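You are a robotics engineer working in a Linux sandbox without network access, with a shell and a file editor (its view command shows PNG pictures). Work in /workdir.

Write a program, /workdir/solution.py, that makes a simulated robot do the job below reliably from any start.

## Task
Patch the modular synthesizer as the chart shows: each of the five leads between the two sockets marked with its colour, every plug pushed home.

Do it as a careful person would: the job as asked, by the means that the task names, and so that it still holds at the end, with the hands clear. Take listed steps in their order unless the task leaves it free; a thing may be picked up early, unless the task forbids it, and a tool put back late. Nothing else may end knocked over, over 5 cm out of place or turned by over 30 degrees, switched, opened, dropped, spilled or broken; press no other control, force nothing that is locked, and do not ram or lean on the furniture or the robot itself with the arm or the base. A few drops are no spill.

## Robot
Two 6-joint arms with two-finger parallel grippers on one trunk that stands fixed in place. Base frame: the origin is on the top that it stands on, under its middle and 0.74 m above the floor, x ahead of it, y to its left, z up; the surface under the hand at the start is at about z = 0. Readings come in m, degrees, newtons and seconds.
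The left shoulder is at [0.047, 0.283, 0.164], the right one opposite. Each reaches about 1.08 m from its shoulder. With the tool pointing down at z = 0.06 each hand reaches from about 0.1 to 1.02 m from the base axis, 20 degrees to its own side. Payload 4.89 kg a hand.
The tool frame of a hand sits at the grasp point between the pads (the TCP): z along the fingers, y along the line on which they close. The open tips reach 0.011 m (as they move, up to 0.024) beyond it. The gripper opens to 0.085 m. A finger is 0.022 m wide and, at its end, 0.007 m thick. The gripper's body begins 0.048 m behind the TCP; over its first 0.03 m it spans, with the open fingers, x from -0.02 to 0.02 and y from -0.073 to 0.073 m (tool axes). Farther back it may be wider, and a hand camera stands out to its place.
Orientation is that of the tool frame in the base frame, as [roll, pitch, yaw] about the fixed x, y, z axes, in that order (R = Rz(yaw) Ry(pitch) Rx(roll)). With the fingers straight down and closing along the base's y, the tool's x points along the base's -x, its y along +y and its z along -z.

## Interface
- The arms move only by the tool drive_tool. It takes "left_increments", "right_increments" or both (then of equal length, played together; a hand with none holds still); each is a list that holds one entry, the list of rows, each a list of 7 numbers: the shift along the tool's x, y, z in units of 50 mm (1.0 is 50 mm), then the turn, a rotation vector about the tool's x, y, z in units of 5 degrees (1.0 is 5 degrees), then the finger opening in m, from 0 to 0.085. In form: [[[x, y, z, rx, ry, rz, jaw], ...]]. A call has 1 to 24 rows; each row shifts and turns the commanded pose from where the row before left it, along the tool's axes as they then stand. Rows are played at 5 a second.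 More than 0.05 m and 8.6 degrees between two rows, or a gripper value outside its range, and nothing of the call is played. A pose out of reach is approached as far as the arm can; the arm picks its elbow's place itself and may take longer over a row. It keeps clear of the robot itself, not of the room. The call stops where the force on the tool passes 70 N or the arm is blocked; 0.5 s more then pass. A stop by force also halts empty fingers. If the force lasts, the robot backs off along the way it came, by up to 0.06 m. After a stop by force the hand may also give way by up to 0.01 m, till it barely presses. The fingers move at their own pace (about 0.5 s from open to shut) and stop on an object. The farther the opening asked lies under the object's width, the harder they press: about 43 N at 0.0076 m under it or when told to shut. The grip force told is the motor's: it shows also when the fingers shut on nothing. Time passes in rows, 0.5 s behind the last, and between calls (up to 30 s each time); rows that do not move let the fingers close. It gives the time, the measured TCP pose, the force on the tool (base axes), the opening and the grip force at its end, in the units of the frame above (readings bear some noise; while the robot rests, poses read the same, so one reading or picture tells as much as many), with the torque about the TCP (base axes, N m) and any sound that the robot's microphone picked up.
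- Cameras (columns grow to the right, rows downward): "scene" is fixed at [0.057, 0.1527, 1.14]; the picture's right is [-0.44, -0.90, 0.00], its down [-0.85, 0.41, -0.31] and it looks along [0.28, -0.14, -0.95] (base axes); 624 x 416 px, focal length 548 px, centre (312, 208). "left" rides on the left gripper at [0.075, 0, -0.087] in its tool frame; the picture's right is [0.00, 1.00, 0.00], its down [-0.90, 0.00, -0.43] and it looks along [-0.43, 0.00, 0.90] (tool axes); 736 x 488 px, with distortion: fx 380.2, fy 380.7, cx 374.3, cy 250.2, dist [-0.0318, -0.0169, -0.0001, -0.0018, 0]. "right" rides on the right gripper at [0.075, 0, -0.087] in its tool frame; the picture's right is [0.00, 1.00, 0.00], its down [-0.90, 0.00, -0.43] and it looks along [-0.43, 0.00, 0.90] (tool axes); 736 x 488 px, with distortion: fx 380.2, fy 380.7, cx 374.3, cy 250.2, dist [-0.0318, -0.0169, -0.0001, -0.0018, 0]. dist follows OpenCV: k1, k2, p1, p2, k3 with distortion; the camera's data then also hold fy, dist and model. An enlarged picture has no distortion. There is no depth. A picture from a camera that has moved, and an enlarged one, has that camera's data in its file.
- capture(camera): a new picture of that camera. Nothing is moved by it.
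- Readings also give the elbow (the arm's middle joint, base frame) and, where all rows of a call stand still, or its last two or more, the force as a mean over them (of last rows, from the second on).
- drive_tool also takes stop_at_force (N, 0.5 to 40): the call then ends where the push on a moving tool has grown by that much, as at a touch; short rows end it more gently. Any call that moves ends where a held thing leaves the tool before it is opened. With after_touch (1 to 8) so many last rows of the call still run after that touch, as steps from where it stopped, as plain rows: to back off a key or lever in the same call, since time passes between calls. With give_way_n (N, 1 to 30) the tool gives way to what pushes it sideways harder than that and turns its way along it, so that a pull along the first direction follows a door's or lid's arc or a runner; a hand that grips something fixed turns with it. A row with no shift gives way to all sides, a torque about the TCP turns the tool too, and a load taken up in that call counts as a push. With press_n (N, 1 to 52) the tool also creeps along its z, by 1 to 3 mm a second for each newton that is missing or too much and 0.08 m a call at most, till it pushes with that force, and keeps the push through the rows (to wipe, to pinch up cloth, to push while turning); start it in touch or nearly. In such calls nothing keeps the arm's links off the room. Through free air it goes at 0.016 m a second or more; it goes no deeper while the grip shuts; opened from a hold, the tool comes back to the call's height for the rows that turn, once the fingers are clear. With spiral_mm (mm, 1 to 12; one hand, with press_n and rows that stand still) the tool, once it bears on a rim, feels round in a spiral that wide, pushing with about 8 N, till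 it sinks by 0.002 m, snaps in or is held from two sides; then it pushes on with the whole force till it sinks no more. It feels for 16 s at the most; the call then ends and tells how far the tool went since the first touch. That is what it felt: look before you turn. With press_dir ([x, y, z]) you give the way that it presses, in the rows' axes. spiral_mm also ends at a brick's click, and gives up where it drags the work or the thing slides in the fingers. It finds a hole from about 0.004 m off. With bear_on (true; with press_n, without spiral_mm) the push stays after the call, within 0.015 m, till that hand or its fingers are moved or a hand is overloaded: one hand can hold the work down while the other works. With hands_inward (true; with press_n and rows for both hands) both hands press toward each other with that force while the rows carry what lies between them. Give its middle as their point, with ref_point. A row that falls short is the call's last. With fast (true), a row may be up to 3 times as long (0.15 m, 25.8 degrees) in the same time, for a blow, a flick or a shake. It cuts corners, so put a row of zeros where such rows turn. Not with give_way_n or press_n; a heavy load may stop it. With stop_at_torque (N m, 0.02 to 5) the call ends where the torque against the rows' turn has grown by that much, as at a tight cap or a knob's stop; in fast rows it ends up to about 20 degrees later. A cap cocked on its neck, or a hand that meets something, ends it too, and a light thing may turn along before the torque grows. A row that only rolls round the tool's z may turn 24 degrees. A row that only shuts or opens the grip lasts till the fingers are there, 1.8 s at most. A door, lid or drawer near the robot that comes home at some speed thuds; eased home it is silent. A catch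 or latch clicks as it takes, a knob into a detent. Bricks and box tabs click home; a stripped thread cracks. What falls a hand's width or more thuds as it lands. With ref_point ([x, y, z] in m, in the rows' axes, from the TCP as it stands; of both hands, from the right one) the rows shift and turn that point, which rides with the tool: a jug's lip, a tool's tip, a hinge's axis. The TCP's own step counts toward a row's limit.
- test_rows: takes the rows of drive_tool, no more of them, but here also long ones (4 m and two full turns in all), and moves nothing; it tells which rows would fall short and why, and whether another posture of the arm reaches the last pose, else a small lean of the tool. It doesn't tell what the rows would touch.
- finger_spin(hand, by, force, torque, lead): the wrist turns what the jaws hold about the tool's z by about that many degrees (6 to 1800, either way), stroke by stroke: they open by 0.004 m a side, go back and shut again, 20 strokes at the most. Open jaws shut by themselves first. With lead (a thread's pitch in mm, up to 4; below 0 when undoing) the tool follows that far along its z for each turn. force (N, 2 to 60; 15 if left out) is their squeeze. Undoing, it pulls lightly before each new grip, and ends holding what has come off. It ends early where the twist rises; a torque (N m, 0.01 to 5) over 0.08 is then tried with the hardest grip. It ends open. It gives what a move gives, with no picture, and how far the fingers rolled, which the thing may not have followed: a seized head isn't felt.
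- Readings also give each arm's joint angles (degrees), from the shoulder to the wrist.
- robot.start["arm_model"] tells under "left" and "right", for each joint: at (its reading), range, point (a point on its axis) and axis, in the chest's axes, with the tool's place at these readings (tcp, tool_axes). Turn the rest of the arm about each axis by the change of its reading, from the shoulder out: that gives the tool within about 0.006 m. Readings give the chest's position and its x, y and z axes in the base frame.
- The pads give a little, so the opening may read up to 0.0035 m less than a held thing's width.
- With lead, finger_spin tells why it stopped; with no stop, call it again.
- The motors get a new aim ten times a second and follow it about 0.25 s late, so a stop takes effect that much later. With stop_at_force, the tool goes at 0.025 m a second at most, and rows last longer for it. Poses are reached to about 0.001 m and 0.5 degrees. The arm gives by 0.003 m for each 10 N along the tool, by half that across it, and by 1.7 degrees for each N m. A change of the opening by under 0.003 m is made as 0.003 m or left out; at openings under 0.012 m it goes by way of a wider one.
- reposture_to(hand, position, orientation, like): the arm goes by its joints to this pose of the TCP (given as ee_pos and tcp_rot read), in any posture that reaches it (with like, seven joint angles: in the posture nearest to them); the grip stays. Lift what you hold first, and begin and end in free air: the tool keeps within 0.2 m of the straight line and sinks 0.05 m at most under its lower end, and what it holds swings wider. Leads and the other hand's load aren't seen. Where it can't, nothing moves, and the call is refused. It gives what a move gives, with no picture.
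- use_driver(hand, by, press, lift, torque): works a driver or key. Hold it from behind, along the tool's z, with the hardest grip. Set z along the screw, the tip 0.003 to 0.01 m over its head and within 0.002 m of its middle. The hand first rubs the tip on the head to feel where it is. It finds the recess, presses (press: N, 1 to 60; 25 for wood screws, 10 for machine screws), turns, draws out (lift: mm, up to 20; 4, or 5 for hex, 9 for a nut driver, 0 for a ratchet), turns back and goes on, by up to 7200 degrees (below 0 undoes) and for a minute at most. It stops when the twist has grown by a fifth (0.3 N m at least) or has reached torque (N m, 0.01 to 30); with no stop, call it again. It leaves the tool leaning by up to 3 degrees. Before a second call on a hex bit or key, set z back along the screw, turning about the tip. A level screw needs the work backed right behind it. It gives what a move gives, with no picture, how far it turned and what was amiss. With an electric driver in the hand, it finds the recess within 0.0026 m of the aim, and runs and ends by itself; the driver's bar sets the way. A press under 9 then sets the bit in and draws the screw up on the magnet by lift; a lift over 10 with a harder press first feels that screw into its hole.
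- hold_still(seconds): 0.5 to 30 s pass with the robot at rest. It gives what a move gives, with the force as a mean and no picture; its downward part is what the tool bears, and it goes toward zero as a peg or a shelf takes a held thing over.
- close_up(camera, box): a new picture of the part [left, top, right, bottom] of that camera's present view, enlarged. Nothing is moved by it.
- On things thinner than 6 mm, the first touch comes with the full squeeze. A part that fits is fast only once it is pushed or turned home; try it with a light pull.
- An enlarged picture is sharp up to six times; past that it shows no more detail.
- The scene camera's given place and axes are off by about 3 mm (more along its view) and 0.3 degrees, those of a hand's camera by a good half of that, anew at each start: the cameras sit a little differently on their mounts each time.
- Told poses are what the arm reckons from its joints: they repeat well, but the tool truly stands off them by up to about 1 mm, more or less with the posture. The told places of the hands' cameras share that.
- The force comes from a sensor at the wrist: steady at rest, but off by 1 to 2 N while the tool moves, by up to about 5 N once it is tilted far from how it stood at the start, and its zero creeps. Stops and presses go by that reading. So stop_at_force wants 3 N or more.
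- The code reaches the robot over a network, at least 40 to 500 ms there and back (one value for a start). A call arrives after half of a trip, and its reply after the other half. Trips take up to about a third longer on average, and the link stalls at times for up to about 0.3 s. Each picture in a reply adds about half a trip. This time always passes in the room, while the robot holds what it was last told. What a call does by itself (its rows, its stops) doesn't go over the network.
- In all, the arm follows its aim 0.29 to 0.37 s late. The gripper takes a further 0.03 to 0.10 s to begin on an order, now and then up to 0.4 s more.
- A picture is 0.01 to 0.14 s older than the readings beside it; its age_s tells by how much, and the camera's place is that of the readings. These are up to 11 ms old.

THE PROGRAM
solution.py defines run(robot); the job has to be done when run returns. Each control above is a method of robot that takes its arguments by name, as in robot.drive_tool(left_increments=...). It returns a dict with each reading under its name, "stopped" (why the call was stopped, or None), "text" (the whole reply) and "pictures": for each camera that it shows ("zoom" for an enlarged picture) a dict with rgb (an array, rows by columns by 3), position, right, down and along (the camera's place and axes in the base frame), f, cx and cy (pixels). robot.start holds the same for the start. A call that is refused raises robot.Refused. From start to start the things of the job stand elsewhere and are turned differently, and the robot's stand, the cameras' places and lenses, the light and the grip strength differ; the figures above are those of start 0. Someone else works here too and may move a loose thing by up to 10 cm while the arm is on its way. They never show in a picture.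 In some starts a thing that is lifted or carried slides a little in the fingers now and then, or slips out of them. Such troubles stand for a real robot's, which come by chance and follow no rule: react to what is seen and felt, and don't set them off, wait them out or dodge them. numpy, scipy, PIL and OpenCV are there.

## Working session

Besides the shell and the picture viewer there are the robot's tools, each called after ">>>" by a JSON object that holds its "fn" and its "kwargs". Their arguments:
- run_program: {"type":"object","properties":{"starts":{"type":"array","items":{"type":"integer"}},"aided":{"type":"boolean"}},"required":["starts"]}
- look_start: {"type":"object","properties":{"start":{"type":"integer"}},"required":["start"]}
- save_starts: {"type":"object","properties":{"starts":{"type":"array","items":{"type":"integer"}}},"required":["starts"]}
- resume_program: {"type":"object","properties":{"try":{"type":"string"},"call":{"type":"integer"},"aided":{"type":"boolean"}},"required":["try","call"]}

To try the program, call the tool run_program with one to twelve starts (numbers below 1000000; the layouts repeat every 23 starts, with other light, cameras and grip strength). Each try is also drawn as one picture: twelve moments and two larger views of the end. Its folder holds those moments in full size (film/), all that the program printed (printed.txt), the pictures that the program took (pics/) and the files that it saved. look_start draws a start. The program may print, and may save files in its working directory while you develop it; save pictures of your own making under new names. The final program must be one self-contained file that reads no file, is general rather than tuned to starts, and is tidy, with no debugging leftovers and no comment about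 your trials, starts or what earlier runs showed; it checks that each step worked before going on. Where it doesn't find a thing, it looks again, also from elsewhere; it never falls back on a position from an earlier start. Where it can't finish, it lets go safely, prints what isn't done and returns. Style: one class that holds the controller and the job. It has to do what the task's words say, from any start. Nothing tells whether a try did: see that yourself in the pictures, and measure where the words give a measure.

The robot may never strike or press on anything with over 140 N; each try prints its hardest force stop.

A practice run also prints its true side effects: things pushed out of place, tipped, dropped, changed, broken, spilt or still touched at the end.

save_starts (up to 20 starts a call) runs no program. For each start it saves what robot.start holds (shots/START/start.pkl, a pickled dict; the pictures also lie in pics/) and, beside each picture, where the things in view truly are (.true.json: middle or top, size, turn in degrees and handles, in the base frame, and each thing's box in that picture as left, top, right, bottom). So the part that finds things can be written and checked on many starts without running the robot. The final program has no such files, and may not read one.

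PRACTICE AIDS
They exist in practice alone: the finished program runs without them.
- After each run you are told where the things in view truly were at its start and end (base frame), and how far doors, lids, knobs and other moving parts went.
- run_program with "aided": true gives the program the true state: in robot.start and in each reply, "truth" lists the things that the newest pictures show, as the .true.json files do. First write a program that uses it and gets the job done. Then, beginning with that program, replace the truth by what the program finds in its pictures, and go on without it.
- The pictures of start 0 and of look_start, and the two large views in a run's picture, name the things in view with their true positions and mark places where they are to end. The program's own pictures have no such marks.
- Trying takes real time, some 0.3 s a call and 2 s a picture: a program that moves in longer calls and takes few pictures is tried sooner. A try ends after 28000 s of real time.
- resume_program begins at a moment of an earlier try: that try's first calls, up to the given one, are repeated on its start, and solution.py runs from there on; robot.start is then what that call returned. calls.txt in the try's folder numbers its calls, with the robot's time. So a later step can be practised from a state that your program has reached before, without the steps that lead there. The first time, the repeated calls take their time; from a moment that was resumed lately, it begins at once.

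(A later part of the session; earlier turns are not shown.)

```bash
cd /workdir; cat src/6_hands.py
```

```text
    # ------------------------------------------------------------------ picking a plug up

    def pin_grips(self, plug):
        """Ways to pinch a plug's pin from above, as (cost, place, axes)."""
        sideways = unit(cross(plug.axis, UP) + 1e-6 * LEFT)
        grips = []
        for lean, roll, depth in itertools.product(np.radians([0, 10, -10, 20, -20, 34, -34]),
                                                   np.radians([0, 12, -12, 25, -25]), (0.0053, 0.004, 0.0028)):
            down = spin(plug.axis, roll) @ cross(plug.axis, sideways)
            axes = frame(down * np.cos(lean) - plug.axis * np.sin(lean), plug.axis)
            deep = depth - 0.022 * max(np.sin(lean), 0)
            back = PIN_END - 0.0045 - (deep + BARREL_RADIUS) * max(-np.tan(lean), 0)
            corner = point_on(plug, back) + deep * down
            cost = abs(lean) + 1.5 * abs(roll) + 150 * (0.0053 - depth) + 0.3 * angle_between(axes[:, 2], -UP)
            cost += 2 * (lean < -0.2)  # leaves the other hand no room, but serves to lay the plug elsewhere
            grips.append((cost, corner + axes @ [0.011, 0, -FINGERTIP], axes))
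        return self.ranked(grips)

    def grip_options(self, hand, plug, grips, others=None):
        """Those of the grips that this hand can make, each with the state above it from which it goes down."""
        neighbours = [beads(other.tip, point_on(other, PLUG_END), BARREL_RADIUS, 0.008)
                      for plugs in self.loose.values() for other in plugs
                      if norm(other.tip - plug.tip) > 0.005]
        neighbours = np.vstack([np.zeros((0, 4))] + neighbours)
        for cost, place, axes in grips:
            state = self.posture(hand, place, axes)
            if not state or self.clearance({hand: state}, others, {hand: 0.006}) < 0.0008:
                continue
            for width, approach in itertools.product((0.03, 0.02), (UP, -axes[:, 2])):
                way = [self.shifted(state, rise * approach) for rise in (0, 0.025, 0.05, 0.075, 0.1)]
                if (all(way) and abs(way[-1].joints[5] - state.joints[5]) < 1
                        and self.gap(self.spheres(state, width)[1], neighbours) > 0.002
                        and all(self.clearance({hand: step}, others, {hand: width}) > 0.0008 for step in way)):
                    yield Record(goals={hand: way[-1]}, grip=state, width=width, approach=approach, cost=cost)
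                    break

    def rest(self, plug, colour):
        """The measured plug, laid flat on the table or the panel if that is where it lies."""
        middle = point_on(plug, BARREL_MIDDLE)
        on_case = box_distance(self.case, level(middle) + 0.03 * UP) < 0
        height = BARREL_RADIUS + CASE_HEIGHT * on_case
        eye = np.mean([view.eye for view in plug.views], axis=0)
        plug.lying = middle[2] < height + 0.006 and abs(plug.axis[2]) < 0.35
        if plug.lying:
            axis = unit(level(plug.axis))
            middle = eye + (middle - eye) * (height - eye[2]) / (middle[2] - eye[2])
            flat = self.fit_plug(plug.views, colour, Record(tip=middle + axis * BARREL_MIDDLE, axis=axis),
                                 (0.005, 0.005, 1e-5, 0.3, 1e-3), search=0.002)
            if flat:
                plug.tip, plug.axis = flat.tip, flat.axis
        return plug

    def curl(self, colour, plug):
        """The side of a plug to which its lead curls: 1 for left, -1 for right, 0 if the other plug is unknown."""
        return np.sign(sum((other.tip - plug.tip) @ cross(UP, plug.axis) for other in self.loose[colour]))

    def grips(self, hand, radius):
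        return abs(self.width(hand) - 2 * radius) < 0.003

    def pick(self, hand, colour, plug):
        """Pinch a plug by its pin and lift it."""
        self.log("PICK", hand, colour, plug.tip * 1000, plug.axis)  #D
        option = self.travel(self.grip_options(hand, plug, self.pin_grips(plug)))
        self.log("grip", option.cost, option.width, option.approach, option.grip.axes[:, 2])  #D
        self.jaw[hand] = option.width
        self.glide(self.shifted(option.grip, 0.05 * option.approach))
        view = self.snap(hand)
        still = self.fit_plug([view], colour, plug, (0.005, 0.005, 0.0005, 0.1, 0.02))
        self.log("still", still and (still.match, still.support, (still.tip - plug.tip) * 1000))  #D
        crept = still and point_on(still, PIN_END) - point_on(plug, PIN_END)
        if not still or still.match < 0.5 or norm(crept) > 0.006:
            self.glide(option.goals[hand])
            raise RuntimeError(f"the {colour} plug is no longer where it was seen")
        crept *= max(0, 1 - 0.0015 / (norm(crept) + 1e-9))
        self.glide(self.shifted(option.grip, crept + 0.008 * option.approach))
        goal = option.grip.place + crept - 0.004 * plug.lying * UP
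        touched = self.nudge(hand, goal - self.state(hand).place, step=0.002, stop_at_force=3.5)
        if touched:
            self.nudge(hand, 0.0008 * UP)
        state = self.state(hand)
        self.log("  down", (state.place - option.grip.place) * 1000, touched)  #D
        self.set_jaw(hand, 0.0)
        if not self.grips(hand, PIN_RADIUS):
            self.set_jaw(hand, option.width)
            self.glide(option.goals[hand])
            raise RuntimeError(f"the fingers did not close on the {colour} pin")
        flat = np.array([1, 0, 1])
        self.held[hand] = Record(colour=colour, by_pin=True, tip=(plug.tip + crept - state.place) @ state.axes * flat,
                                 axis=unit(plug.axis @ state.axes * flat))
        self.curls[colour] = self.curl(colour, plug)
        self.loose[colour] = [other for other in self.loose[colour] if norm(other.tip - plug.tip) > 0.005]
        self.glide(option.goals[hand])

    # ------------------------------------------------------------------ handing it over

    def aim(self, hand, hold, tip, axis, sideways):
        """The state in which a hand that holds a plug in this way has its tip here, pointing along the axis."""
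        axes = frame(axis, sideways) @ frame(hold.axis, LEFT).T
        return self.posture(hand, tip - axes @ hold.tip, axes)

    def taking(self, taker, plug, sideways):
        """The taker's states for a handover: two to look from, one in line with the plug, and the grip."""
        grip = self.aim(taker, BARREL_HOLD, plug.tip, plug.axis, sideways)
        if not grip:
            return None
        shifts = [(0.005, 0.035, -0.09), (0.005, -0.035, -0.09), (0, 0, -0.06)]
        states = [self.shifted(grip, grip.axes @ shift) for shift in shifts] + [grip]
        return states if all(states) and np.ptp([state.joints[5] for state in states]) < 1 else None

    def meetings(self, giver, anchor=None):
        """Options for where to hand the held plug over, the best first; the anchor is where its cable is fast."""
        taker, hold, now = OTHER[giver], self.held[giver], self.state(giver)
        places = []
        for x, y, z, bearing in itertools.product(np.arange(0.2, 0.51, 0.05), np.arange(-0.5, 0.51, 0.05), (0.16, 0.23),
                                                  np.radians(np.arange(0, 360, 15))):
            tip, outward = np.array([x, y, z]), heading(bearing)
            cost = 0.4 * angle_between(outward, SIDE[giver] * LEFT) + 2 * z
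            if anchor is None:
                cost += 2 * norm(level(tip - now.place)) + abs(x - 0.33) - 4 * z
            else:
                span = norm(tip - 0.062 * outward + 0.037 * UP - anchor)
                if span > SPAN - 0.02:
                    continue
                cost += 5 * abs(span - 0.23) + 0.8 * angle_between(outward, unit(level(tip - anchor))) + abs(x - 0.33)
            cost += 8 * self.loop_depth(beads(tip, tip - 0.14 * outward + 0.12 * UP, 0.03, 0.1))
            places.append((cost, tip, outward))
        options = []
        for cost, tip, outward in sorted(places, key=lambda place: place[0])[:1500]:
            for extra, pitch in ((0, 0.55), (0.25, 0.85), (0.4, 0.25)):
                axis, sideways = outward * np.cos(pitch) - UP * np.sin(pitch), cross(outward, UP)
                state = self.aim(giver, hold, tip, axis, sideways)
                if state:
                    options.append((cost + extra + 0.25 * abs(state.joints[5] - now.joints[5]), state, sideways))
        for cost, state, sideways in self.ranked(options):
            steps = self.taking(taker, self.plug_in(state), sideways)
            away = self.shifted(state, -0.08 * state.axes[:, 2])
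            if (steps and away and self.clearance({giver: state}, {taker: steps[0]}, {taker: 0.04}, True) >= MARGIN
                    and self.clearance({giver: away}, {taker: steps[-1]}, {giver: 0.03, taker: 0.04}) >= 0.006
                    and all(self.clearance({taker: step}, {giver: state}, {taker: 0.04}, step is not steps[-1])
                            >= (0.006 if step is steps[-1] else MARGIN) for step in steps[::-1])):
                yield Record(goals={giver: state}, cost=cost)

    def anchor(self, colour):
        fast = [self.sockets[index] + (PLUG_END - PIN_END) * UP for index in self.patch[colour] if index in self.filled]
        return fast[0] if fast else None

    def hand_over(self, giver):
        """Pass the plug that one hand holds by the pin to the other, which takes it by the barrel."""
        taker, colour = OTHER[giver], self.held[giver].colour
        self.park(taker)
        option = self.travel(option for option in self.meetings(giver, self.anchor(colour))
                             if self.clearance(option.goals, roomy=True) >= MARGIN)
        self.log("meeting", option.cost)  #D
        state = self.state(giver)
        plug = self.plug_in(state)
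        self.log("HANDOVER", giver, plug.tip * 1000, plug.axis)  #D
        steps = self.taking(taker, plug, state.axes[:, 1])
        if not steps:
            raise RuntimeError("the plug is out of the other hand's reach")
        self.travel(iter([Record(goals={taker: steps[0]})]), {taker: 0.04})
        views = [self.snap(taker)]
        self.glide(steps[1])
        views.append(self.snap(taker))
        seen = self.fit_plug(views, colour, plug, (0.005, 0.002, 0.004, 0.03, 0.15), state.axes[:, 1])
        self.log("seen", seen and (seen.match, seen.support, (seen.tip - plug.tip) @ state.axes * 1000, (seen.axis - plug.axis) @ state.axes))  #D
        if not seen or seen.match < 0.6:
            seen = next((found for found in self.find_plugs(views, colour) if norm(found.tip - plug.tip) < 0.04), None)
        if not seen:
            raise RuntimeError(f"the {colour} plug was not seen in the {giver} hand")
        steps = self.taking(taker, seen, state.axes[:, 1])
        if not steps or self.clearance({taker: steps[3]}, None, {taker: 0.04}) < 0.002:
            raise RuntimeError(f"the {colour} plug lies awkwardly in the {giver} hand")
        self.glide(steps[2])
        self.glide(steps[3], step=0.015)
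        if norm(self.state(taker).place - steps[3].place) > 0.001:
            self.glide(steps[3])
        grip = self.state(taker)
        self.set_jaw(taker, 0.0)
        if not self.grips(taker, BARREL_RADIUS):
            self.set_jaw(taker, 0.04)
            self.glide(steps[2])
            raise RuntimeError(f"the fingers did not close on the {colour} barrel")
        flat = np.array([1, 0, 1])
        self.set_jaw(giver, 0.03)
        self.held[giver] = None
        self.held[taker] = Record(colour=colour, by_pin=False, tip=(seen.tip - grip.place) @ grip.axes * flat,
                                  axis=unit(seen.axis @ grip.axes * flat))
        self.glide(self.shifted(state, -0.08 * state.axes[:, 2]))

    def check_grip(self, hand):
        if not self.grips(hand, BARREL_RADIUS):
            raise RuntimeError(f"the {self.held[hand].colour} plug has slipped from the fingers")

    def check_hold(self, hand):
        """See where the plug sits in the fingers now."""
        self.check_grip(hand)
        state, hold, view = self.state(hand), self.held[hand], self.snap(hand)
        plug = self.plug_in(state)
        fits = [self.fit_plug([view], hold.colour, Record(tip=point_on(plug, back), axis=plug.axis),
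                              (0.004, 0.0005, 0.001, 0.01, 0.03), state.axes[:, 1]) for back in (0, -0.007, 0.007, -0.014)]
        fits = [fit for fit in fits if fit and fit.match > 0.45]
        self.log("hold", [(round(seen.match, 2), seen.support, seen.foot, (((seen.tip - state.place) @ state.axes - hold.tip) * 1000).round(1)) for seen in fits])  #D
        if fits:
            seen = max(fits, key=lambda fit: fit.support + 3 * fit.foot - 200 * norm(fit.tip - plug.tip))
            hold.tip = (seen.tip - state.place) @ state.axes * [1, 0, 1]
            hold.axis = unit(seen.axis @ state.axes * [1, 0, 1])

    # ------------------------------------------------------------------ plugging it in

    def upright(self, hand, tip, trail):
        """The state with the held plug pointing down, its tip here and its cable leaving towards the trail."""
        hold = self.held[hand] if self.held[hand] and not self.held[hand].by_pin else BARREL_HOLD
        return self.aim(hand, hold, tip, -UP, cross(UP, trail))

    def descent(self, hand, index, trail):
        """The states on the way down into a socket, if the hand can take it; else None."""
        states = [self.upright(hand, self.sockets[index] + height * UP, trail) for height in (HOVER, 0.03, 0, -PIN_END)]
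        others = {OTHER[hand]: self.parked(OTHER[hand])}
        if (all(states) and np.ptp([state.joints[5] for state in states]) < 1
                and all(self.clearance({hand: state}, others, {hand: 0.028}, skip=index) >= 0.004
                        for state in states[::-1])):
            return states
        return None

    def covering(self, colour, ends):
        """How much a lead's loop would be in the way of the other leads' empty sockets; ends are (socket, trail)."""
        (a, a_trail), (b, b_trail) = ((self.sockets[index], trail) for index, trail in ends)
        for reach in np.arange(0.13, 0, -0.01):
            corners = np.array([a, a + reach * a_trail, b + reach * b_trail, b])
            if norm(np.diff(corners, axis=0)).sum() < 0.85 * CABLE_LENGTH:
                break
        empty = self.sockets[[index for name in HUES if name != colour for index in self.missing(name)]]
        gaps = np.min([segment_distance(*pair, empty) for pair in zip(corners, corners[1:])], axis=0)
        return np.exp(-(gaps / 0.035) ** 2).sum()

    def crowding(self, colour, spot):
        """How hard a pin would be to reach at this place on the table."""
        others = [point_on(plug, np.linspace(0, 0.22, 23)) for name in HUES if name != colour for plug in self.loose[name]]
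        limits = [box_distance(self.case, spot) - 0.08, box_distance(self.chart, spot) - 0.09, self.wall - 0.12 - spot[0],
                  norm(spot) - 0.26, 0.45 - abs(spot[1]),
                  *(norm(level(spot - arm.points[0])) - 0.24 for arm in self.arms.values()),
                  *(0.5 * (norm(level(points - spot)).min() - 0.05) for points in others)]
        return -15 * np.minimum(limits, 0).sum() + 8 * self.loop_depth(np.array([[*level(spot) + 0.1 * UP, 0.02]]))

    def trail_options(self, colour, curl):
        """Ways to lay a lead out from one of its sockets onto the table, as (cost, socket, trail), the best first."""
        options = []
        for (index, mate), bearing in itertools.product(itertools.permutations(self.patch[colour]),
                                                        np.radians(np.arange(0, 360, 10))):
            trail, socket = heading(bearing), self.sockets[index]
            spots = level(socket) + LANDINGS @ [trail, curl * cross(trail, UP)]
            cost = np.mean([self.crowding(colour, spot) for spot in spots])
            if cost < 1.2:
                cost += 0.3 * min(self.covering(colour, [(index, trail), (mate, heading(angle))])
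                                  for angle in np.radians(np.arange(0, 360, 45)))
                cost += 0.3 * np.exp(-(segment_distance(socket, socket + 0.2 * trail, self.sockets[mate]) / 0.04) ** 2)
                cost += 0.5 * (index in self.trails and trail @ self.trails[index] > 0.99)
                options.append((cost, index, trail))
        return self.ranked(options)

    def landings(self, hand, colour, curl):
        """Options for bringing a hanging lead to one of its sockets so that its other plug comes to lie on free table."""
        others = {OTHER[hand]: self.parked(OTHER[hand])}
        for cost, index, trail in self.trail_options(colour, curl):
            way = [self.upright(hand, level(self.sockets[index]) + out * trail + height * UP, trail)
                   for out, height in ((0.22, 0.48), (0.22, 0.4), (0.21, 0.27), (0.12, 0.2))]
            way = way if way[0] else way[1:]
            down = all(way) and self.descent(hand, index, trail)
            if (down and np.ptp([state.joints[5] for state in way + down]) < 1.5
                    and all(self.clearance({hand: state}, others) >= MARGIN for state in way)):
                yield Record(goals={hand: way[0]}, way=way[1:] + down[:1], index=index, trail=trail, cost=cost)

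    def lay_out(self, hand):
        """Lift the whole lead and carry it to its first socket; gives that socket and the cable's direction."""
        state, colour = self.state(hand), self.held[hand].colour
        rise = (0.48 - self.plug_in(state).tip[2]) * UP
        shifts = (0 * UP, 0.06 * AHEAD, -0.06 * AHEAD, 0.06 * LEFT, -0.06 * LEFT, -0.08 * UP, -0.16 * UP)
        self.travel(self.reachable(hand, [(norm(shift), state.place + rise + shift, state.axes) for shift in shifts]))
        option = self.travel(self.landings(hand, colour, self.curls[colour]))
        self.log("LAY", option.cost, option.index, option.trail, self.curls[colour])  #D
        self.loose[colour] = []
        for state in option.way:
            self.glide(state)
        return option.index, option.trail

    def bring_over(self, hand):
        """Carry the lead's second plug to its socket; gives that socket and the cable's direction."""
        colour = self.held[hand].colour
        first, index = sorted(self.patch[colour], key=lambda index: index not in self.filled)
        trails = [(self.covering(colour, [(first, self.trails[first]), (index, trail)])
                   + 0.3 * angle_between(trail, unit(self.sockets[first] - self.sockets[index] + 0.05 * self.trails[first])),
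                   trail) for trail in map(heading, np.radians(np.arange(0, 360, 15)))]

        def options():
            for _, trail in self.ranked(trails):
                down = self.descent(hand, index, trail)
                if down:
                    yield Record(goals={hand: down[0]}, trail=trail)

        return index, self.travel(options()).trail

    def depth_in(self, hand, index):
        return (self.sockets[index] - self.plug_in(self.state(hand)).tip)[2]

    def slide_in(self, hand, index):
        """Lower the held plug onto a socket and follow the slope of its mouth; tells whether it went in."""
        rest = self.force(hand)
        for depth in (-0.004, 0.0095):
            way = self.sockets[index] - depth * UP - self.plug_in(self.state(hand)).tip
            if self.nudge(hand, way, step=0.002, stop_at_force=5):
                break
        for _ in range(7):
            load = self.force(hand) - rest
            self.log("   slide", (self.plug_in(self.state(hand)).tip - self.sockets[index]) * 1000, load)  #D
            if self.depth_in(hand, index) > 0.007 or load[2] > 12:
                break
            self.nudge(hand, level(load) * 0.0003 * (norm(level(load)) > 0.8) - 0.0015 * UP)
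        return self.depth_in(hand, index) > 0.007

    def enter(self, hand, index, trail):
        """Feel for a socket's hole, as the plug may have swung in the fingers; tells whether it was found."""
        hold = self.held[hand]
        tip, axis = hold.tip, hold.axis
        for swing, aside in PROBES:
            hold.axis = spin(LEFT, swing / PIVOT_TO_TIP) @ axis
            hold.tip = tip + PIVOT_TO_TIP * (hold.axis - axis) + aside * LEFT
            self.glide(self.upright(hand, self.sockets[index] + 0.01 * UP, trail), step=0.01)
            self.log("probe", swing * 1000, aside * 1000)  #D
            if self.slide_in(hand, index):
                return True
            self.nudge(hand, 0.012 * UP)
        hold.tip, hold.axis = tip, axis
        return False

    def push_home(self, hand, index):
        """Push the held plug down its socket step by step, easing off sideways; tells whether it snapped in."""
        def unload():
            self.nudge(hand, (self.force(hand) - rest) * [0.00015, 0.00015, 0.00028])

        rest, snapped, regrips = self.force(hand), False, 0
        trace = []  #D
        for _ in range(40):
            load, depth = self.force(hand) - rest, self.depth_in(hand, index)
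            trace.append("%.0f:%.0f%s" % (depth * 1000, load[2], "*" * snapped))  #D
            slid = depth > PIN_END + 0.005
            if load[2] > (20 if snapped and not slid else PUSH) or (slid and regrips > 2):
                break
            if slid or (load[2] > 24 + 8 * regrips and depth > 0.014):  # a new grip takes the strain off a wedged plug
                unload()
                self.set_jaw(hand, 0.019)
                self.nudge(hand, max(self.depth_in(hand, index) - 0.024, 0) * UP)
                self.set_jaw(hand, 0.0)
                self.check_grip(hand)
                regrips += 1
                trace.append("R")  #D
                continue
            ease = level(load) * 0.00015 * (norm(level(load)) > 1.5)
            blocked = self.nudge(hand, ease - 0.003 * UP, step=0.002, stop_at_force=25)
            snapped |= "snap" in self.reply["text"]
            if blocked:
                trace.append("B")  #D
                break
        self.log("pushed", " ".join(trace), self.reply[hand + "_finger_force"])  #D
        unload()
        return snapped

    def insert(self, hand, index, trail):
        """Push the held plug home, from over its socket, and let go of it."""
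        colour, socket = self.held[hand].colour, self.sockets[index]
        self.log("INSERT", hand, colour, index, socket * 1000, trail)  #D
        self.trails[index] = trail
        for _ in range(3):
            self.glide(self.upright(hand, socket + 0.02 * UP, trail))
            self.check_hold(hand)
            if self.enter(hand, index, trail) and self.push_home(hand, index):
                self.filled[index] = colour
                self.release(hand, index, trail)
                return
            self.nudge(hand, (self.depth_in(hand, index) + 0.015) * UP)
        self.glide(self.shifted(self.state(hand), HOVER * UP))
        raise RuntimeError(f"the {colour} plug did not go home")

    def release(self, hand, index, trail):
        """Let go of a plug in its socket, see how it stands, and take the hand away."""
        self.set_jaw(hand, 0.028)
        self.held[hand] = None
        self.proud.pop(index, None)
        self.withdraw(hand, 0.035 * UP)
        proud = self.standing(index, self.snap(hand))
        if proud and proud > 0.003:
            self.proud[index] = proud
        self.withdraw(hand, 0.03 * UP - 0.02 * trail)
        self.withdraw(hand, 0.15 * UP)

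    def withdraw(self, hand, shift):
        """Move a hand away from the panel gently; if a cable has caught on it, work it loose."""
        goal, axes = self.state(hand).place + shift, self.state(hand).axes
        for sidestep in ([0.03, 0, 0], [-0.03, 0.02, 0], [-0.03, -0.02, 0], [0.03, 0.03, 0], [0.03, -0.03, 0]):
            if not self.nudge(hand, goal - self.state(hand).place, stop_at_force=SNAG / 2):
                return
            self.log("SNAG", self.force(hand), self.state(hand).place * 1000)  #D
            self.scene()  #D
            slack = self.shifted(self.state(hand), level(axes @ sidestep) - 0.02 * UP)
            if slack and self.clearance({hand: slack}) > 0.003:
                self.nudge(hand, slack.place - self.state(hand).place, step=0.005, stop_at_force=2 * SNAG)
            if not self.held[hand]:
                self.set_jaw(hand, 0.078 - self.jaw[hand])
        raise RuntimeError(f"a cable holds the {hand} hand back")

    def standing(self, index, view):
        """How far a plug stands proud of its socket; None if the view doesn't show it there."""
        home = self.sockets[index] - PIN_END * UP
        fits = [self.fit_plug([view], self.filled[index], Record(tip=home + rise * UP, axis=-UP),
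                              (0.004, 0.0006, 0.0006, 0.015, 0.015), search=0.003) for rise in np.arange(0, PIN_END, 0.006)]
        seen = max(filter(None, fits), key=lambda fit: fit.support, default=None)
        self.log("standing", index, seen and (seen.match, seen.support, seen.foot, (seen.tip - home) * 1000))  #D
        return (seen.tip - home)[2] if seen and seen.match > 0.8 and seen.support >= 15 and seen.foot >= 4 else None

    def seize(self, index):
        """Take a plug that stands in a socket by its barrel; gives the hand and the way that its cable may leave."""
        colour = self.filled[index]
        self.log("SEIZE", colour, index)  #D
        choices = [(abs(turn) - SIDE[hand] * self.trails[index][1], hand, spin(UP, turn) @ self.trails[index])
                   for hand in HANDS for turn in np.radians([0, 15, -15, 30, -30, 50, -50])]
        for _, hand, trail in self.ranked(choices):
            down = self.descent(hand, index, trail)
            if down:
                break
        else:
            raise RuntimeError(f"the {colour} plug cannot be reached in its socket")
        self.park(OTHER[hand])
        self.travel(iter([Record(goals={hand: down[0]})]), {hand: 0.028})
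        self.glide(self.shifted(down[-1], self.proud.get(index, 0) * UP), step=0.015)
        self.set_jaw(hand, 0.0)
        if not self.grips(hand, BARREL_RADIUS):
            self.release(hand, index, trail)
            raise RuntimeError(f"the fingers did not close on the {colour} barrel")
        self.held[hand] = Record(colour=colour, **vars(BARREL_HOLD))
        return hand, trail

    def press(self, index):
        """Push a plug home that stands proud of its socket."""
        hand, trail = self.seize(index)
        self.push_home(hand, index)
        self.release(hand, index, trail)
        if index in self.proud:
            raise RuntimeError(f"the {self.filled[index]} plug still stands proud")

    def unplug(self, index):
        """Draw a plug out of its socket again and keep it in hand."""
        hand, _ = self.seize(index)
        self.log("UNPLUG", index)  #D
        del self.filled[index]
        self.proud.pop(index, None)
        self.nudge(hand, 0.045 * UP)
        self.check_hold(hand)
        self.glide(self.shifted(self.state(hand), 0.08 * UP))

    def put_down(self, hand):
        """Lay the held plug on a free part of the table."""
        hold, now, options = self.held[hand], self.state(hand), []
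        anchor = self.anchor(hold.colour)
        self.log("PUT DOWN", hand)  #D
        for x, y, steeper in itertools.product(np.arange(0.25, 0.56, 0.03), np.arange(-0.45, 0.46, 0.03), (0, 0.3, 0.6)):
            tip = np.array([x, y, 0.015])
            outward = unit(level(tip - (self.case.middle if anchor is None else anchor)))
            cost = self.crowding(hold.colour, level(tip)) + steeper + norm(tip - now.place)
            cost += sum(20 * max(0.09 - norm(level(other.tip - tip)), 0) for other in self.loose[hold.colour])
            if cost < 2.5 and (anchor is None or 0.2 < norm(tip - anchor) < SPAN + 0.02):
                pitch = steeper + (0 if hold.by_pin else 0.6)
                state = self.aim(hand, hold, tip, outward * np.cos(pitch) - UP * np.sin(pitch), cross(outward, UP))
                above = state and self.shifted(state, HOVER * UP)
                if above:
                    options.append((cost, above, state))
        option = self.travel(Record(goals={hand: above}, low=state) for _, above, state in self.ranked(options)
                             if self.clearance({hand: state}, None, {hand: 0.03}) > 0.004
                             and self.clearance({hand: above}, roomy=True) > MARGIN)
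        self.glide(option.low)
        self.loose[hold.colour] = [self.plug_in(self.state(hand))]
        self.set_jaw(hand, 0.03)
        self.held[hand] = None
        self.glide(option.goals[hand])
```

```bash
cd /workdir; cat src/5_looking.py src/7_job.py src/9_run.py
```

```text
    # ------------------------------------------------------------------ looking

    def snap_from(self, hand, place, axes):
        """A view from this pose, or from the nearest one that is free."""
        shifts = [np.array(shift) for shift in itertools.product((0, -0.03, -0.06), (0, -0.03, 0.03), (0, 0.04))]
        poses = [(10 * norm(shift), place + shift, axes) for shift in shifts]
        self.travel(self.reachable(hand, poses, JAW_OPEN), {hand: JAW_OPEN})
        return self.snap(hand)

    def in_sight(self, state, target):
        eye = state.place + state.axes @ CAMERA
        links, palm = self.spheres(self.state(OTHER[state.hand]))
        body = np.vstack([*links, palm, *self.spheres(state)[0][:3]])
        return (np.all(segment_distance(eye, target, body[:, :3]) > body[:, 3] + 0.005)
                and not any(box_hides(box, eye, target) for box in (self.case, self.chart, POLE) if box))

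    def stereo(self, hand, target, facing, distance, slant=0.0):
        """Two views of a place from side by side, if possible with the camera on the facing side of the hand."""
        poses = []
        for yaw, lean, farther in itertools.product(np.radians(np.arange(0, 360, 20)), (0, 0.3, -0.3, 0.55), (0, 0.07)):
            side = heading(yaw)
            axes = frame(-UP * np.cos(lean) - side * np.sin(lean), side)
            poses.append((0.3 * angle_between(side, unit(level(facing))) + abs(lean - slant) + 5 * farther,
                          target - axes[:, 2] * (distance + farther) - axes[:, 1] * 0.2 * distance, axes))

        def options():
            for option in self.reachable(hand, poses, JAW_OPEN):
                first = option.goals[hand]
                option.second = self.shifted(first, first.axes[:, 1] * 0.4 * distance)
                if (option.second and np.abs(option.second.joints - first.joints).max() < 0.8
                        and self.clearance({hand: option.second}, None, {hand: JAW_OPEN}, True) >= MARGIN
                        and self.in_sight(first, target) and self.in_sight(option.second, target)):
                    yield option

        second = self.travel(options(), {hand: JAW_OPEN}).second
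        views = [self.snap(hand)]
        self.glide(second, step=0.04)
        return views + [self.snap(hand)]

    def free_plugs(self, views, colour):
        """The plugs of a colour in the views that are neither in a socket nor in a hand."""
        plugs = self.find_plugs(views, colour)
        for plug, index in itertools.product(plugs, set(self.missing(colour)) & set(self.trails)):
            offset = plug.tip - self.sockets[index]
            if plug.axis[2] < -0.95 and norm(level(offset)) < 0.006 and offset[2] < 0:
                self.filled[index], self.proud[index] = colour, max(offset[2] + PIN_END, 0)
        taken = [self.sockets[index] + (0.016 + self.proud.get(index, 0)) * UP
                 for index, name in self.filled.items() if name == colour]
        taken += [point_on(self.plug_in(self.state(hand)), BARREL_MIDDLE) for hand in HANDS if self.held[hand]]
        plugs = [plug for plug in plugs if all(norm(point_on(plug, BARREL_MIDDLE) - point) > 0.02 for point in taken)]
        for plug in plugs:
            plug.views = views
        return [self.rest(plug, colour) for plug in plugs[:2]]

    def note_plugs(self, views):
        for colour in HUES:
            if self.missing(colour):
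                plugs = self.free_plugs(views, colour)
                unseen = [old for old in self.loose[colour]
                          if not all(self.visible(view, point_on(old, BARREL_MIDDLE)) for view in views)]
                self.loose[colour] = (plugs + unseen)[:2]

    def survey(self):
        """Measure the panel with both cameras, read the chart and note where the leads lie."""
        down = frame(-UP, -AHEAD)
        panel_views, chart_views = [], []
        self.park("right")
        for hand in HANDS:
            side = SIDE[hand] * LEFT
            for spot in ((0.33, 0), (0.3, 0.2), (0.3, -0.2), (0.42, 0), (0.22, 0)):
                view = self.snap_from(hand, np.array([*spot, 0.33]), down)
                rings = self.on_plane(view, self.find_rings(view, CASE_HEIGHT), CASE_HEIGHT * UP)
                if len(rings) >= 2 * len(HUES):
                    break
            else:
                raise RuntimeError("the synthesizer's sockets were not found")
            middle = np.median(rings, axis=0)
            panel_views += [view, self.snap_from(hand, middle + 0.03 * side + 0.2 * UP, frame(-UP, side)),
                            self.snap_from(hand, middle + 0.04 * AHEAD + 0.15 * UP, frame(-UP - 0.45 * AHEAD, -AHEAD)),
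                            self.snap_from(hand, middle - 0.03 * side + 0.2 * UP, frame(-UP, -side))]
            chart_views.append(self.snap_from(hand, middle * LEFT + 0.06 * side + [0.4, 0, 0.35],
                                              frame(0.7 * AHEAD - UP, -AHEAD)))
            if hand == "left":
                self.park(hand)
        if not self.measure_panel(panel_views):
            raise RuntimeError("the synthesizer's sockets could not be measured")
        for view in chart_views:
            self.mount_view(view, self.mount[view.hand])
        others = itertools.product((0.33, 0.42), (0, 0.1, -0.1), (0.5, 0.9))
        while not self.read_chart(chart_views):
            x, y, lean = next(others, (None, None, None))
            if x is None:
                raise RuntimeError("the chart could not be read")
            chart_views = [self.snap_from("right", np.array([x, y + shift, 0.36]), frame(lean * AHEAD - UP, -AHEAD))
                           for shift in (-0.05, 0.05)]
        self.log("patch", self.patch, "wall", self.wall, self.sockets.T * 1000)  #D
        for hand in ("right", "left"):
            side = SIDE[hand] * LEFT
            self.note_plugs(self.stereo(hand, level(self.case.middle) + 0.28 * side, side, 0.33))
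            self.park(hand)
        self.log("loose", {c: [(p.tip * 1000).round() for p in ps] for c, ps in self.loose.items()})  #D

    def missing(self, colour):
        return [index for index in self.patch[colour] if index not in self.filled]

    def unfinished(self, colour):
        return any(index not in self.filled or index in self.proud for index in self.patch[colour])

    # ------------------------------------------------------------------ the job

    def search(self, colour):
        """Look for a loose plug: first where its lead was laid out, then over the whole table."""
        middle = level(self.case.middle)
        spots = [level(self.sockets[index]) + 0.22 * self.trails[index]
                 for index in self.patch[colour] if index in self.filled]
        spots += [middle + shift for shift in (0.3 * LEFT, -0.3 * LEFT, 0.07 * UP + 0.05 * LEFT, 0.07 * UP - 0.05 * LEFT)]
        spots += [middle + [x, sign * y, 0] for x, y in ((-0.17, 0.15), (0.15, 0.3), (0.12, 0.05), (0, 0.5))
                  for sign in (1, -1)]
        for spot in spots:
            hand = "left" if spot[1] > middle[1] else "right"
            self.park(OTHER[hand])
            self.scene()  #D
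            self.note_plugs(self.stereo(hand, spot, SIDE[hand] * LEFT, 0.3))
            self.log("SEARCH", spot * 1000, [(p.tip * 1000, p.axis) for p in self.loose[colour]])  #D
            if self.loose[colour]:
                return
            if not self.missing(colour):
                break
        raise RuntimeError(f"no loose {colour} plug was found")

    def choose_pick(self, colour, hands):
        """The best (hand, plug) among the loose plugs of a colour, or None."""
        choices = []
        for hand, plug in itertools.product(hands, self.loose[colour]):
            other = OTHER[hand]
            option = next(self.grip_options(hand, plug, self.pin_grips(plug), {other: self.parked(other)}), None)
            if not option:
                continue
            cost = option.cost - 3 * SIDE[hand] * plug.tip[1]
            if self.anchor(colour) is None:
                landing = next(self.landings(other, colour, self.curl(colour, plug)), Record(cost=2))
                cost += 2 * landing.cost + 2.5 * SIDE[hand] * plug.tip[1]
            choices.append((cost, hand, plug))
        self.log("choices", [(round(c, 2), h, (p.tip * 1000).round()) for c, h, p in choices])  #D
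        return self.ranked(choices)[0][1:] if choices else None

    def fetch(self, colour):
        """Find a loose plug of the colour and lift it."""
        if not self.loose[colour]:
            self.search(colour)
        plug = self.loose[colour][0]
        hand, plug = self.choose_pick(colour, HANDS) or ("left" if plug.tip[1] > 0 else "right", plug)
        self.park(OTHER[hand])
        for turn, slant in ((0, 0), (1.5, 0.55), (-1.5, 0.55)):
            views = self.stereo(hand, point_on(plug, BARREL_MIDDLE), spin(UP, turn) @ plug.axis, 0.19, slant)
            self.note_plugs(views)
            self.loose[colour] = [seen for seen in self.loose[colour] if getattr(seen, "views", None) is views]
            if self.loose[colour]:
                break
        else:
            raise RuntimeError(f"the {colour} plug is no longer where it was seen")
        choice = self.choose_pick(colour, [hand])
        if choice:
            self.pick(hand, colour, choice[1])
        elif self.anchor(colour) is not None and not self.choose_pick(colour, HANDS):
            self.unplug(next(index for index in self.patch[colour] if index in self.filled))
        else:
            raise RuntimeError(f"no {colour} plug can be gripped")

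    def next_lead(self):
        """The lead to go on with: one that is begun, else the one that is the least in the others' way."""
        options = []
        for colour in HUES:
            if self.unfinished(colour):
                begun = self.anchor(colour) is not None
                costs = [] if begun else [option[0] for curl in (1, -1) for option in self.trail_options(colour, curl)]
                options.append((min(costs, default=2) - 4 * begun + 3 * (self.failures[colour] // 4), colour))
        self.log("order", [(round(c, 2), n) for c, n in options])  #D
        return min(options)[1] if options else None

    def patch_one(self, colour):
        """Bring one plug of a lead into its socket."""
        fast = sorted((index for index in self.patch[colour] if index in self.filled), key=lambda i: i not in self.proud)
        if fast and self.setbacks % 4 == 3:
            self.unplug(fast[0])
        elif fast and fast[0] in self.proud:
            self.press(fast[0])
            return
        else:
            self.fetch(colour)
        for hand in HANDS:
            if self.held[hand] and self.held[hand].by_pin:
                self.hand_over(hand)
        hand = next(hand for hand in HANDS if self.held[hand])
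        self.park(OTHER[hand])
        self.insert(hand, *(self.lay_out(hand) if self.anchor(colour) is None else self.bring_over(hand)))

    def inspect(self):
        """Look the patch over from several sides, and note the plugs that have come out or stand proud."""
        readings = {index: [] for index in self.filled}
        for bearing, index in itertools.product((0.9, 1.5, 0.4, 2.0, 0, 1.2), sorted(readings)):
            if index not in readings or bearing in [seen_from for seen_from, _ in readings[index]]:
                continue
            hand = "left" if self.sockets[index][1] > self.case.middle[1] - 0.02 else "right"
            self.park(OTHER[hand])
            poses = []
            for yaw, lean, distance in itertools.product((0, 0.25, -0.25, 0.5), (0.25, 0.1), (0.31, 0.35, 0.39)):
                side = spin(UP, -SIDE[hand] * (bearing + yaw)) @ -AHEAD
                axes = frame(-UP * np.cos(lean) - side * np.sin(lean), side)
                poses.append((abs(yaw) - 2 * lean + 4 * distance,
                              self.sockets[index] - axes @ (CAMERA + distance * unit([-0.3, 0, 0.9])), axes))
            self.travel(self.reachable(hand, poses, JAW_OPEN), {hand: JAW_OPEN})
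            view = self.snap(hand)
            rings = self.on_plane(view, self.find_rings(view, self.sockets[0][2]), self.sockets[0])
            for other in sorted(readings):
                sight = view.eye - self.sockets[other]
                if other != index and (norm(sight) > 0.42 or unit(sight)[2] > 0.93):
                    continue
                proud = self.standing(other, view)
                readings[other].append((bearing, proud))
                heights = [height for _, height in readings[other] if height is not None]
                if proud is None and np.any(norm(rings - self.sockets[other]) < 0.003):
                    self.loose[self.filled.pop(other)] = []
                elif len(heights) > 1 and min(heights[-2:]) > 0.002:
                    self.proud[other] = np.median(heights)
                elif proud is None or abs(proud) > 0.002:
                    continue
                del readings[other]
        self.log("INSPECT", list(readings), self.proud, len(self.filled))  #D

    def recover(self):
        """After a setback, get the hands free and clear."""
        for hand in HANDS:
            hold = self.held[hand]
            if hold and self.width(hand) < 0.002:
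                self.held[hand], self.loose[hold.colour] = None, []
            height = self.state(hand).place[2]
            if height < (0.12 if self.held[hand] else 0.28):
                self.withdraw(hand, (0.08 if self.held[hand] else 0.3 - height) * UP)
        for hand in sorted(HANDS, key=lambda hand: bool(self.held[hand])):
            if self.held[hand]:
                self.put_down(hand)
            self.park(hand)

    def attempt(self, step, *arguments):
        try:
            step(*arguments)
            return True
        except (RuntimeError, self.robot.Refused) as setback:
            self.log("SETBACK", setback)  #D
            self.scene()  #D
            self.setbacks, self.trouble = self.setbacks + 1, setback
            return False

    def let_go(self, hand):
        """Lower a plug that cannot be laid down as far as it goes, and open the fingers."""
        for _ in range(12):
            lower = self.shifted(self.state(hand), -0.03 * UP)
            if not lower or self.clearance({hand: lower}, roomy=True) < MARGIN or self.play([{hand: lower}], stop_at_force=SNAG):
                break
        self.loose[self.held[hand].colour], self.held[hand] = [], None
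        self.set_jaw(hand, 0.04)

    def get_clear(self):
        if not any(self.attempt(self.recover) for _ in range(3)):
            for hand in HANDS:
                if self.held[hand]:
                    self.attempt(self.let_go, hand)
            any(self.attempt(self.recover) for _ in range(3))

    def work(self):
        for _ in range(ROUNDS):
            colour = self.next_lead()
            if not colour:
                self.attempt(self.inspect)
                colour = self.next_lead()
            if not colour:
                return
            if self.attempt(self.patch_one, colour):
                self.setbacks = 0
            else:
                self.failures[colour] += 1
                self.get_clear()

    def run(self):
        if any(self.attempt(self.survey) for _ in range(3)):
            self.work()
        self.get_clear()
        self.scene()  #D
        undone = [colour for colour in HUES if not self.patch or self.unfinished(colour)]
        if undone:
            print(f"Not patched: {', '.join(undone)} ({self.trouble}).")


def run(robot):
    Patcher(robot).run()
```

```bash
cd /workdir; cat /tmp/x.py; echo ------; cat /tmp/x2.py; echo -----; cat dev/e9.py; echo ----; cat dev/build.py; echo; cat runs/027_start53/printed.txt | cut -c1-330 | head -60
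```

```text
SCENES=False
def run(robot):
    import traceback
    p=Patcher(robot); lg=p.log; p.log=lambda *a:None
    def st(h,j):
        j=np.radians(j); arm=p.arms[h]; T,s=p.chain(h,j)[-1]
        return p.posture(h,T@arm.tcp+s,T@arm.tool)
    def rep(s):
        p.reply=robot.reposture_to(hand='right',position=[float(v) for v in s.place],orientation=[float(v) for v in Rotation.from_matrix(s.axes).as_euler('xyz',degrees=True)],like=[float(v) for v in np.insert(np.degrees(s.joints),2,0)])
    try:
        p.park('left')
        p.travel(iter([Record(goals={'right':st('right',[61,-29,138,87,117,132])})]),{'right':.03})
        home=st('right',[95,-35,150,136,154,67])
        p.travel(iter([Record(goals={'right':home})]),{'right':.03})
        lg('home',np.degrees(p.state('right').joints).round())
        g=p.parked('right'); way=p.leg({'right':p.state('right')},{'right':g})
        def go(name,way):
            stop=p.play(way)
            j=p.state('right').joints; bad=np.abs(j-way[-1]['right'].joints).max()>.2
            lg(name,len(way),'FLIP' if bad else 'ok',np.degrees(j).round(),np.degrees(way[-1]['right'].joints).round(),stop, p.reply['text'][-200:] if bad else '')
            return not bad
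        def fine(a,b,n):
            t=p.turning(a,b); return [{'right':p.posture('right',a.place+(b.place-a.place)*k/n,t(k/n))} for k in range(1,n+1)]
        for n in (24,12,6):
            w=fine(home,way[3]['right'],n)
            for k in range(0,n,n//6):
                if not go('fine%d'%n,w[k:k+n//6]): return
            if not go('back',fine(way[3]['right'],home,24)): return
        for k in range(4):
            if not go('row',way[k:k+1]): return
        if not go('back',fine(way[3]['right'],home,24)): return
        go('all',way[:4])
    except Exception as e: print(repr(e)[:200]); lg(traceback.format_exc())
------

SCENES=False
def run(robot):
    import traceback
    p=Patcher(robot)
    p.case=Record(middle=np.array([.366,-.015,.029]),axes=np.eye(3),half=np.array([.105,.2,.029]))
    def st(h,j):
        j=np.radians(j); arm=p.arms[h]; T,s=p.chain(h,j)[-1]
        return p.posture(h,T@arm.tcp+s,T@arm.tool)
    try:
        p.park('left')
        p.travel(iter([Record(goals={'right':st('right',[61,-29,138,87,117,132])})]),{'right':.03})
        p.travel(iter([Record(goals={'right':st('right',[74,-21,158,185,142,36])})]),{'right':.03})
        p.glide(st('right',[95,-35,150,136,154,67]))
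        p.travel(iter([Record(goals={'left':st('left',[43,19,82,75,55,49])})]),{'left':.014})
        p.log(p.reply['text'])
        def rows(way):
            S=[p.state('right')]+[s['right'] for s in way]
            return [[float(v) for v in [*a.axes.T@(b.place-a.place)/.05,*Rotation.from_matrix(a.axes.T@b.axes).as_rotvec(degrees=True)/5,.085]] for a,b in zip(S,S[1:])]
        side=-LEFT; spot=p.parked('right').place; home=p.state('right'); p.jaw['right']=.085
        for rise in (0,.04,.09,.15):
          for yaw in (0,-45,45,-90,90,None):
            for opts in ({},{'stop_at_force':7}):
                g=p.posture('right',spot+rise*UP,frame(-UP,spin(UP,np.radians(yaw))@-side)) if yaw is not None else p.shifted(home,(rise+.01)*UP)
                way=g and p.leg({'right':p.state('right')},{'right':g})
                if not way: continue
                stop=p.play(way[:4],**opts)
                p.log(rise,yaw,opts,stop,np.degrees(p.state('right').joints).round(),np.degrees(way[:4][-1]['right'].joints).round())
                if stop or np.abs(p.state('right').joints-way[:4][-1]['right'].joints).max()>.2: p.log(p.reply['text']); return
                p.play(way[:3][::-1]+[{'right':home}])
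    except Exception as e: print(repr(e)[:200]); p.log(traceback.format_exc())
-----

_play = Patcher.play
def play(p, way, **options):
    hand = next((h for h in way[0] if p.held[h] and p.width(h) > .002), None)
    if hand and len(way) > 3 and p.drops < 3 and p.plug_in(way[len(way) // 2][hand]).tip[2] > .08:
        dice = p.dice.random()
        if dice < .055:
            half = len(way) // 2
            stopped = _play(p, way[:half], **options)
            if stopped: return stopped
            p.drops += 1
            p.log('FAULT drop', hand, p.held[hand].colour, 'pin' if p.held[hand].by_pin else 'barrel', p.plug_in(p.state(hand)).tip * 1000)
            p.set_jaw(hand, .024); p.nudge(hand, np.zeros(3)); p.set_jaw(hand, 0.); p.scene()
            return _play(p, way[half:], **options)
        if dice > .96:
            hold = p.held[hand]; shift = p.dice.normal(0, .004) * hold.axis + p.dice.normal(0, .002) * AHEAD
            hold.tip = hold.tip + shift
            p.log('FAULT slide', hand, 'pin' if hold.by_pin else 'barrel', shift * 1000)
    return _play(p, way, **options)
Patcher.play = play
def run(robot):
    import traceback
    p=Patcher(robot); p.drops = 0
    p.dice = np.random.default_rng(int(np.asarray(robot.start['pictures']['scene']['rgb'], np.int64).sum()))
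    try: p.run()
    except Exception as e: print(repr(e)[:200]); p.log(traceback.format_exc())
    print(len(p.filled))
----
"""build.py [final] [extra.py]: join src/*.py into solution.py; lines ending in #D are dropped for the final."""
import sys,glob,re,os
os.chdir('/workdir')
final='final' in sys.argv
text=''.join(open(f).read() for f in sorted(glob.glob('src/*.py')))
if final: text=''.join(l for l in text.splitlines(True) if not l.rstrip().endswith('#D'))
else:
    text+=open('dev/trace.py').read()
    for f in sys.argv[1:]:
        if f.endswith('.py'): text+=open(f).read()
open('solution.py' if 'off' not in sys.argv else 'dev/sol.py','w').write(text)
compile(text,'s','exec')
```

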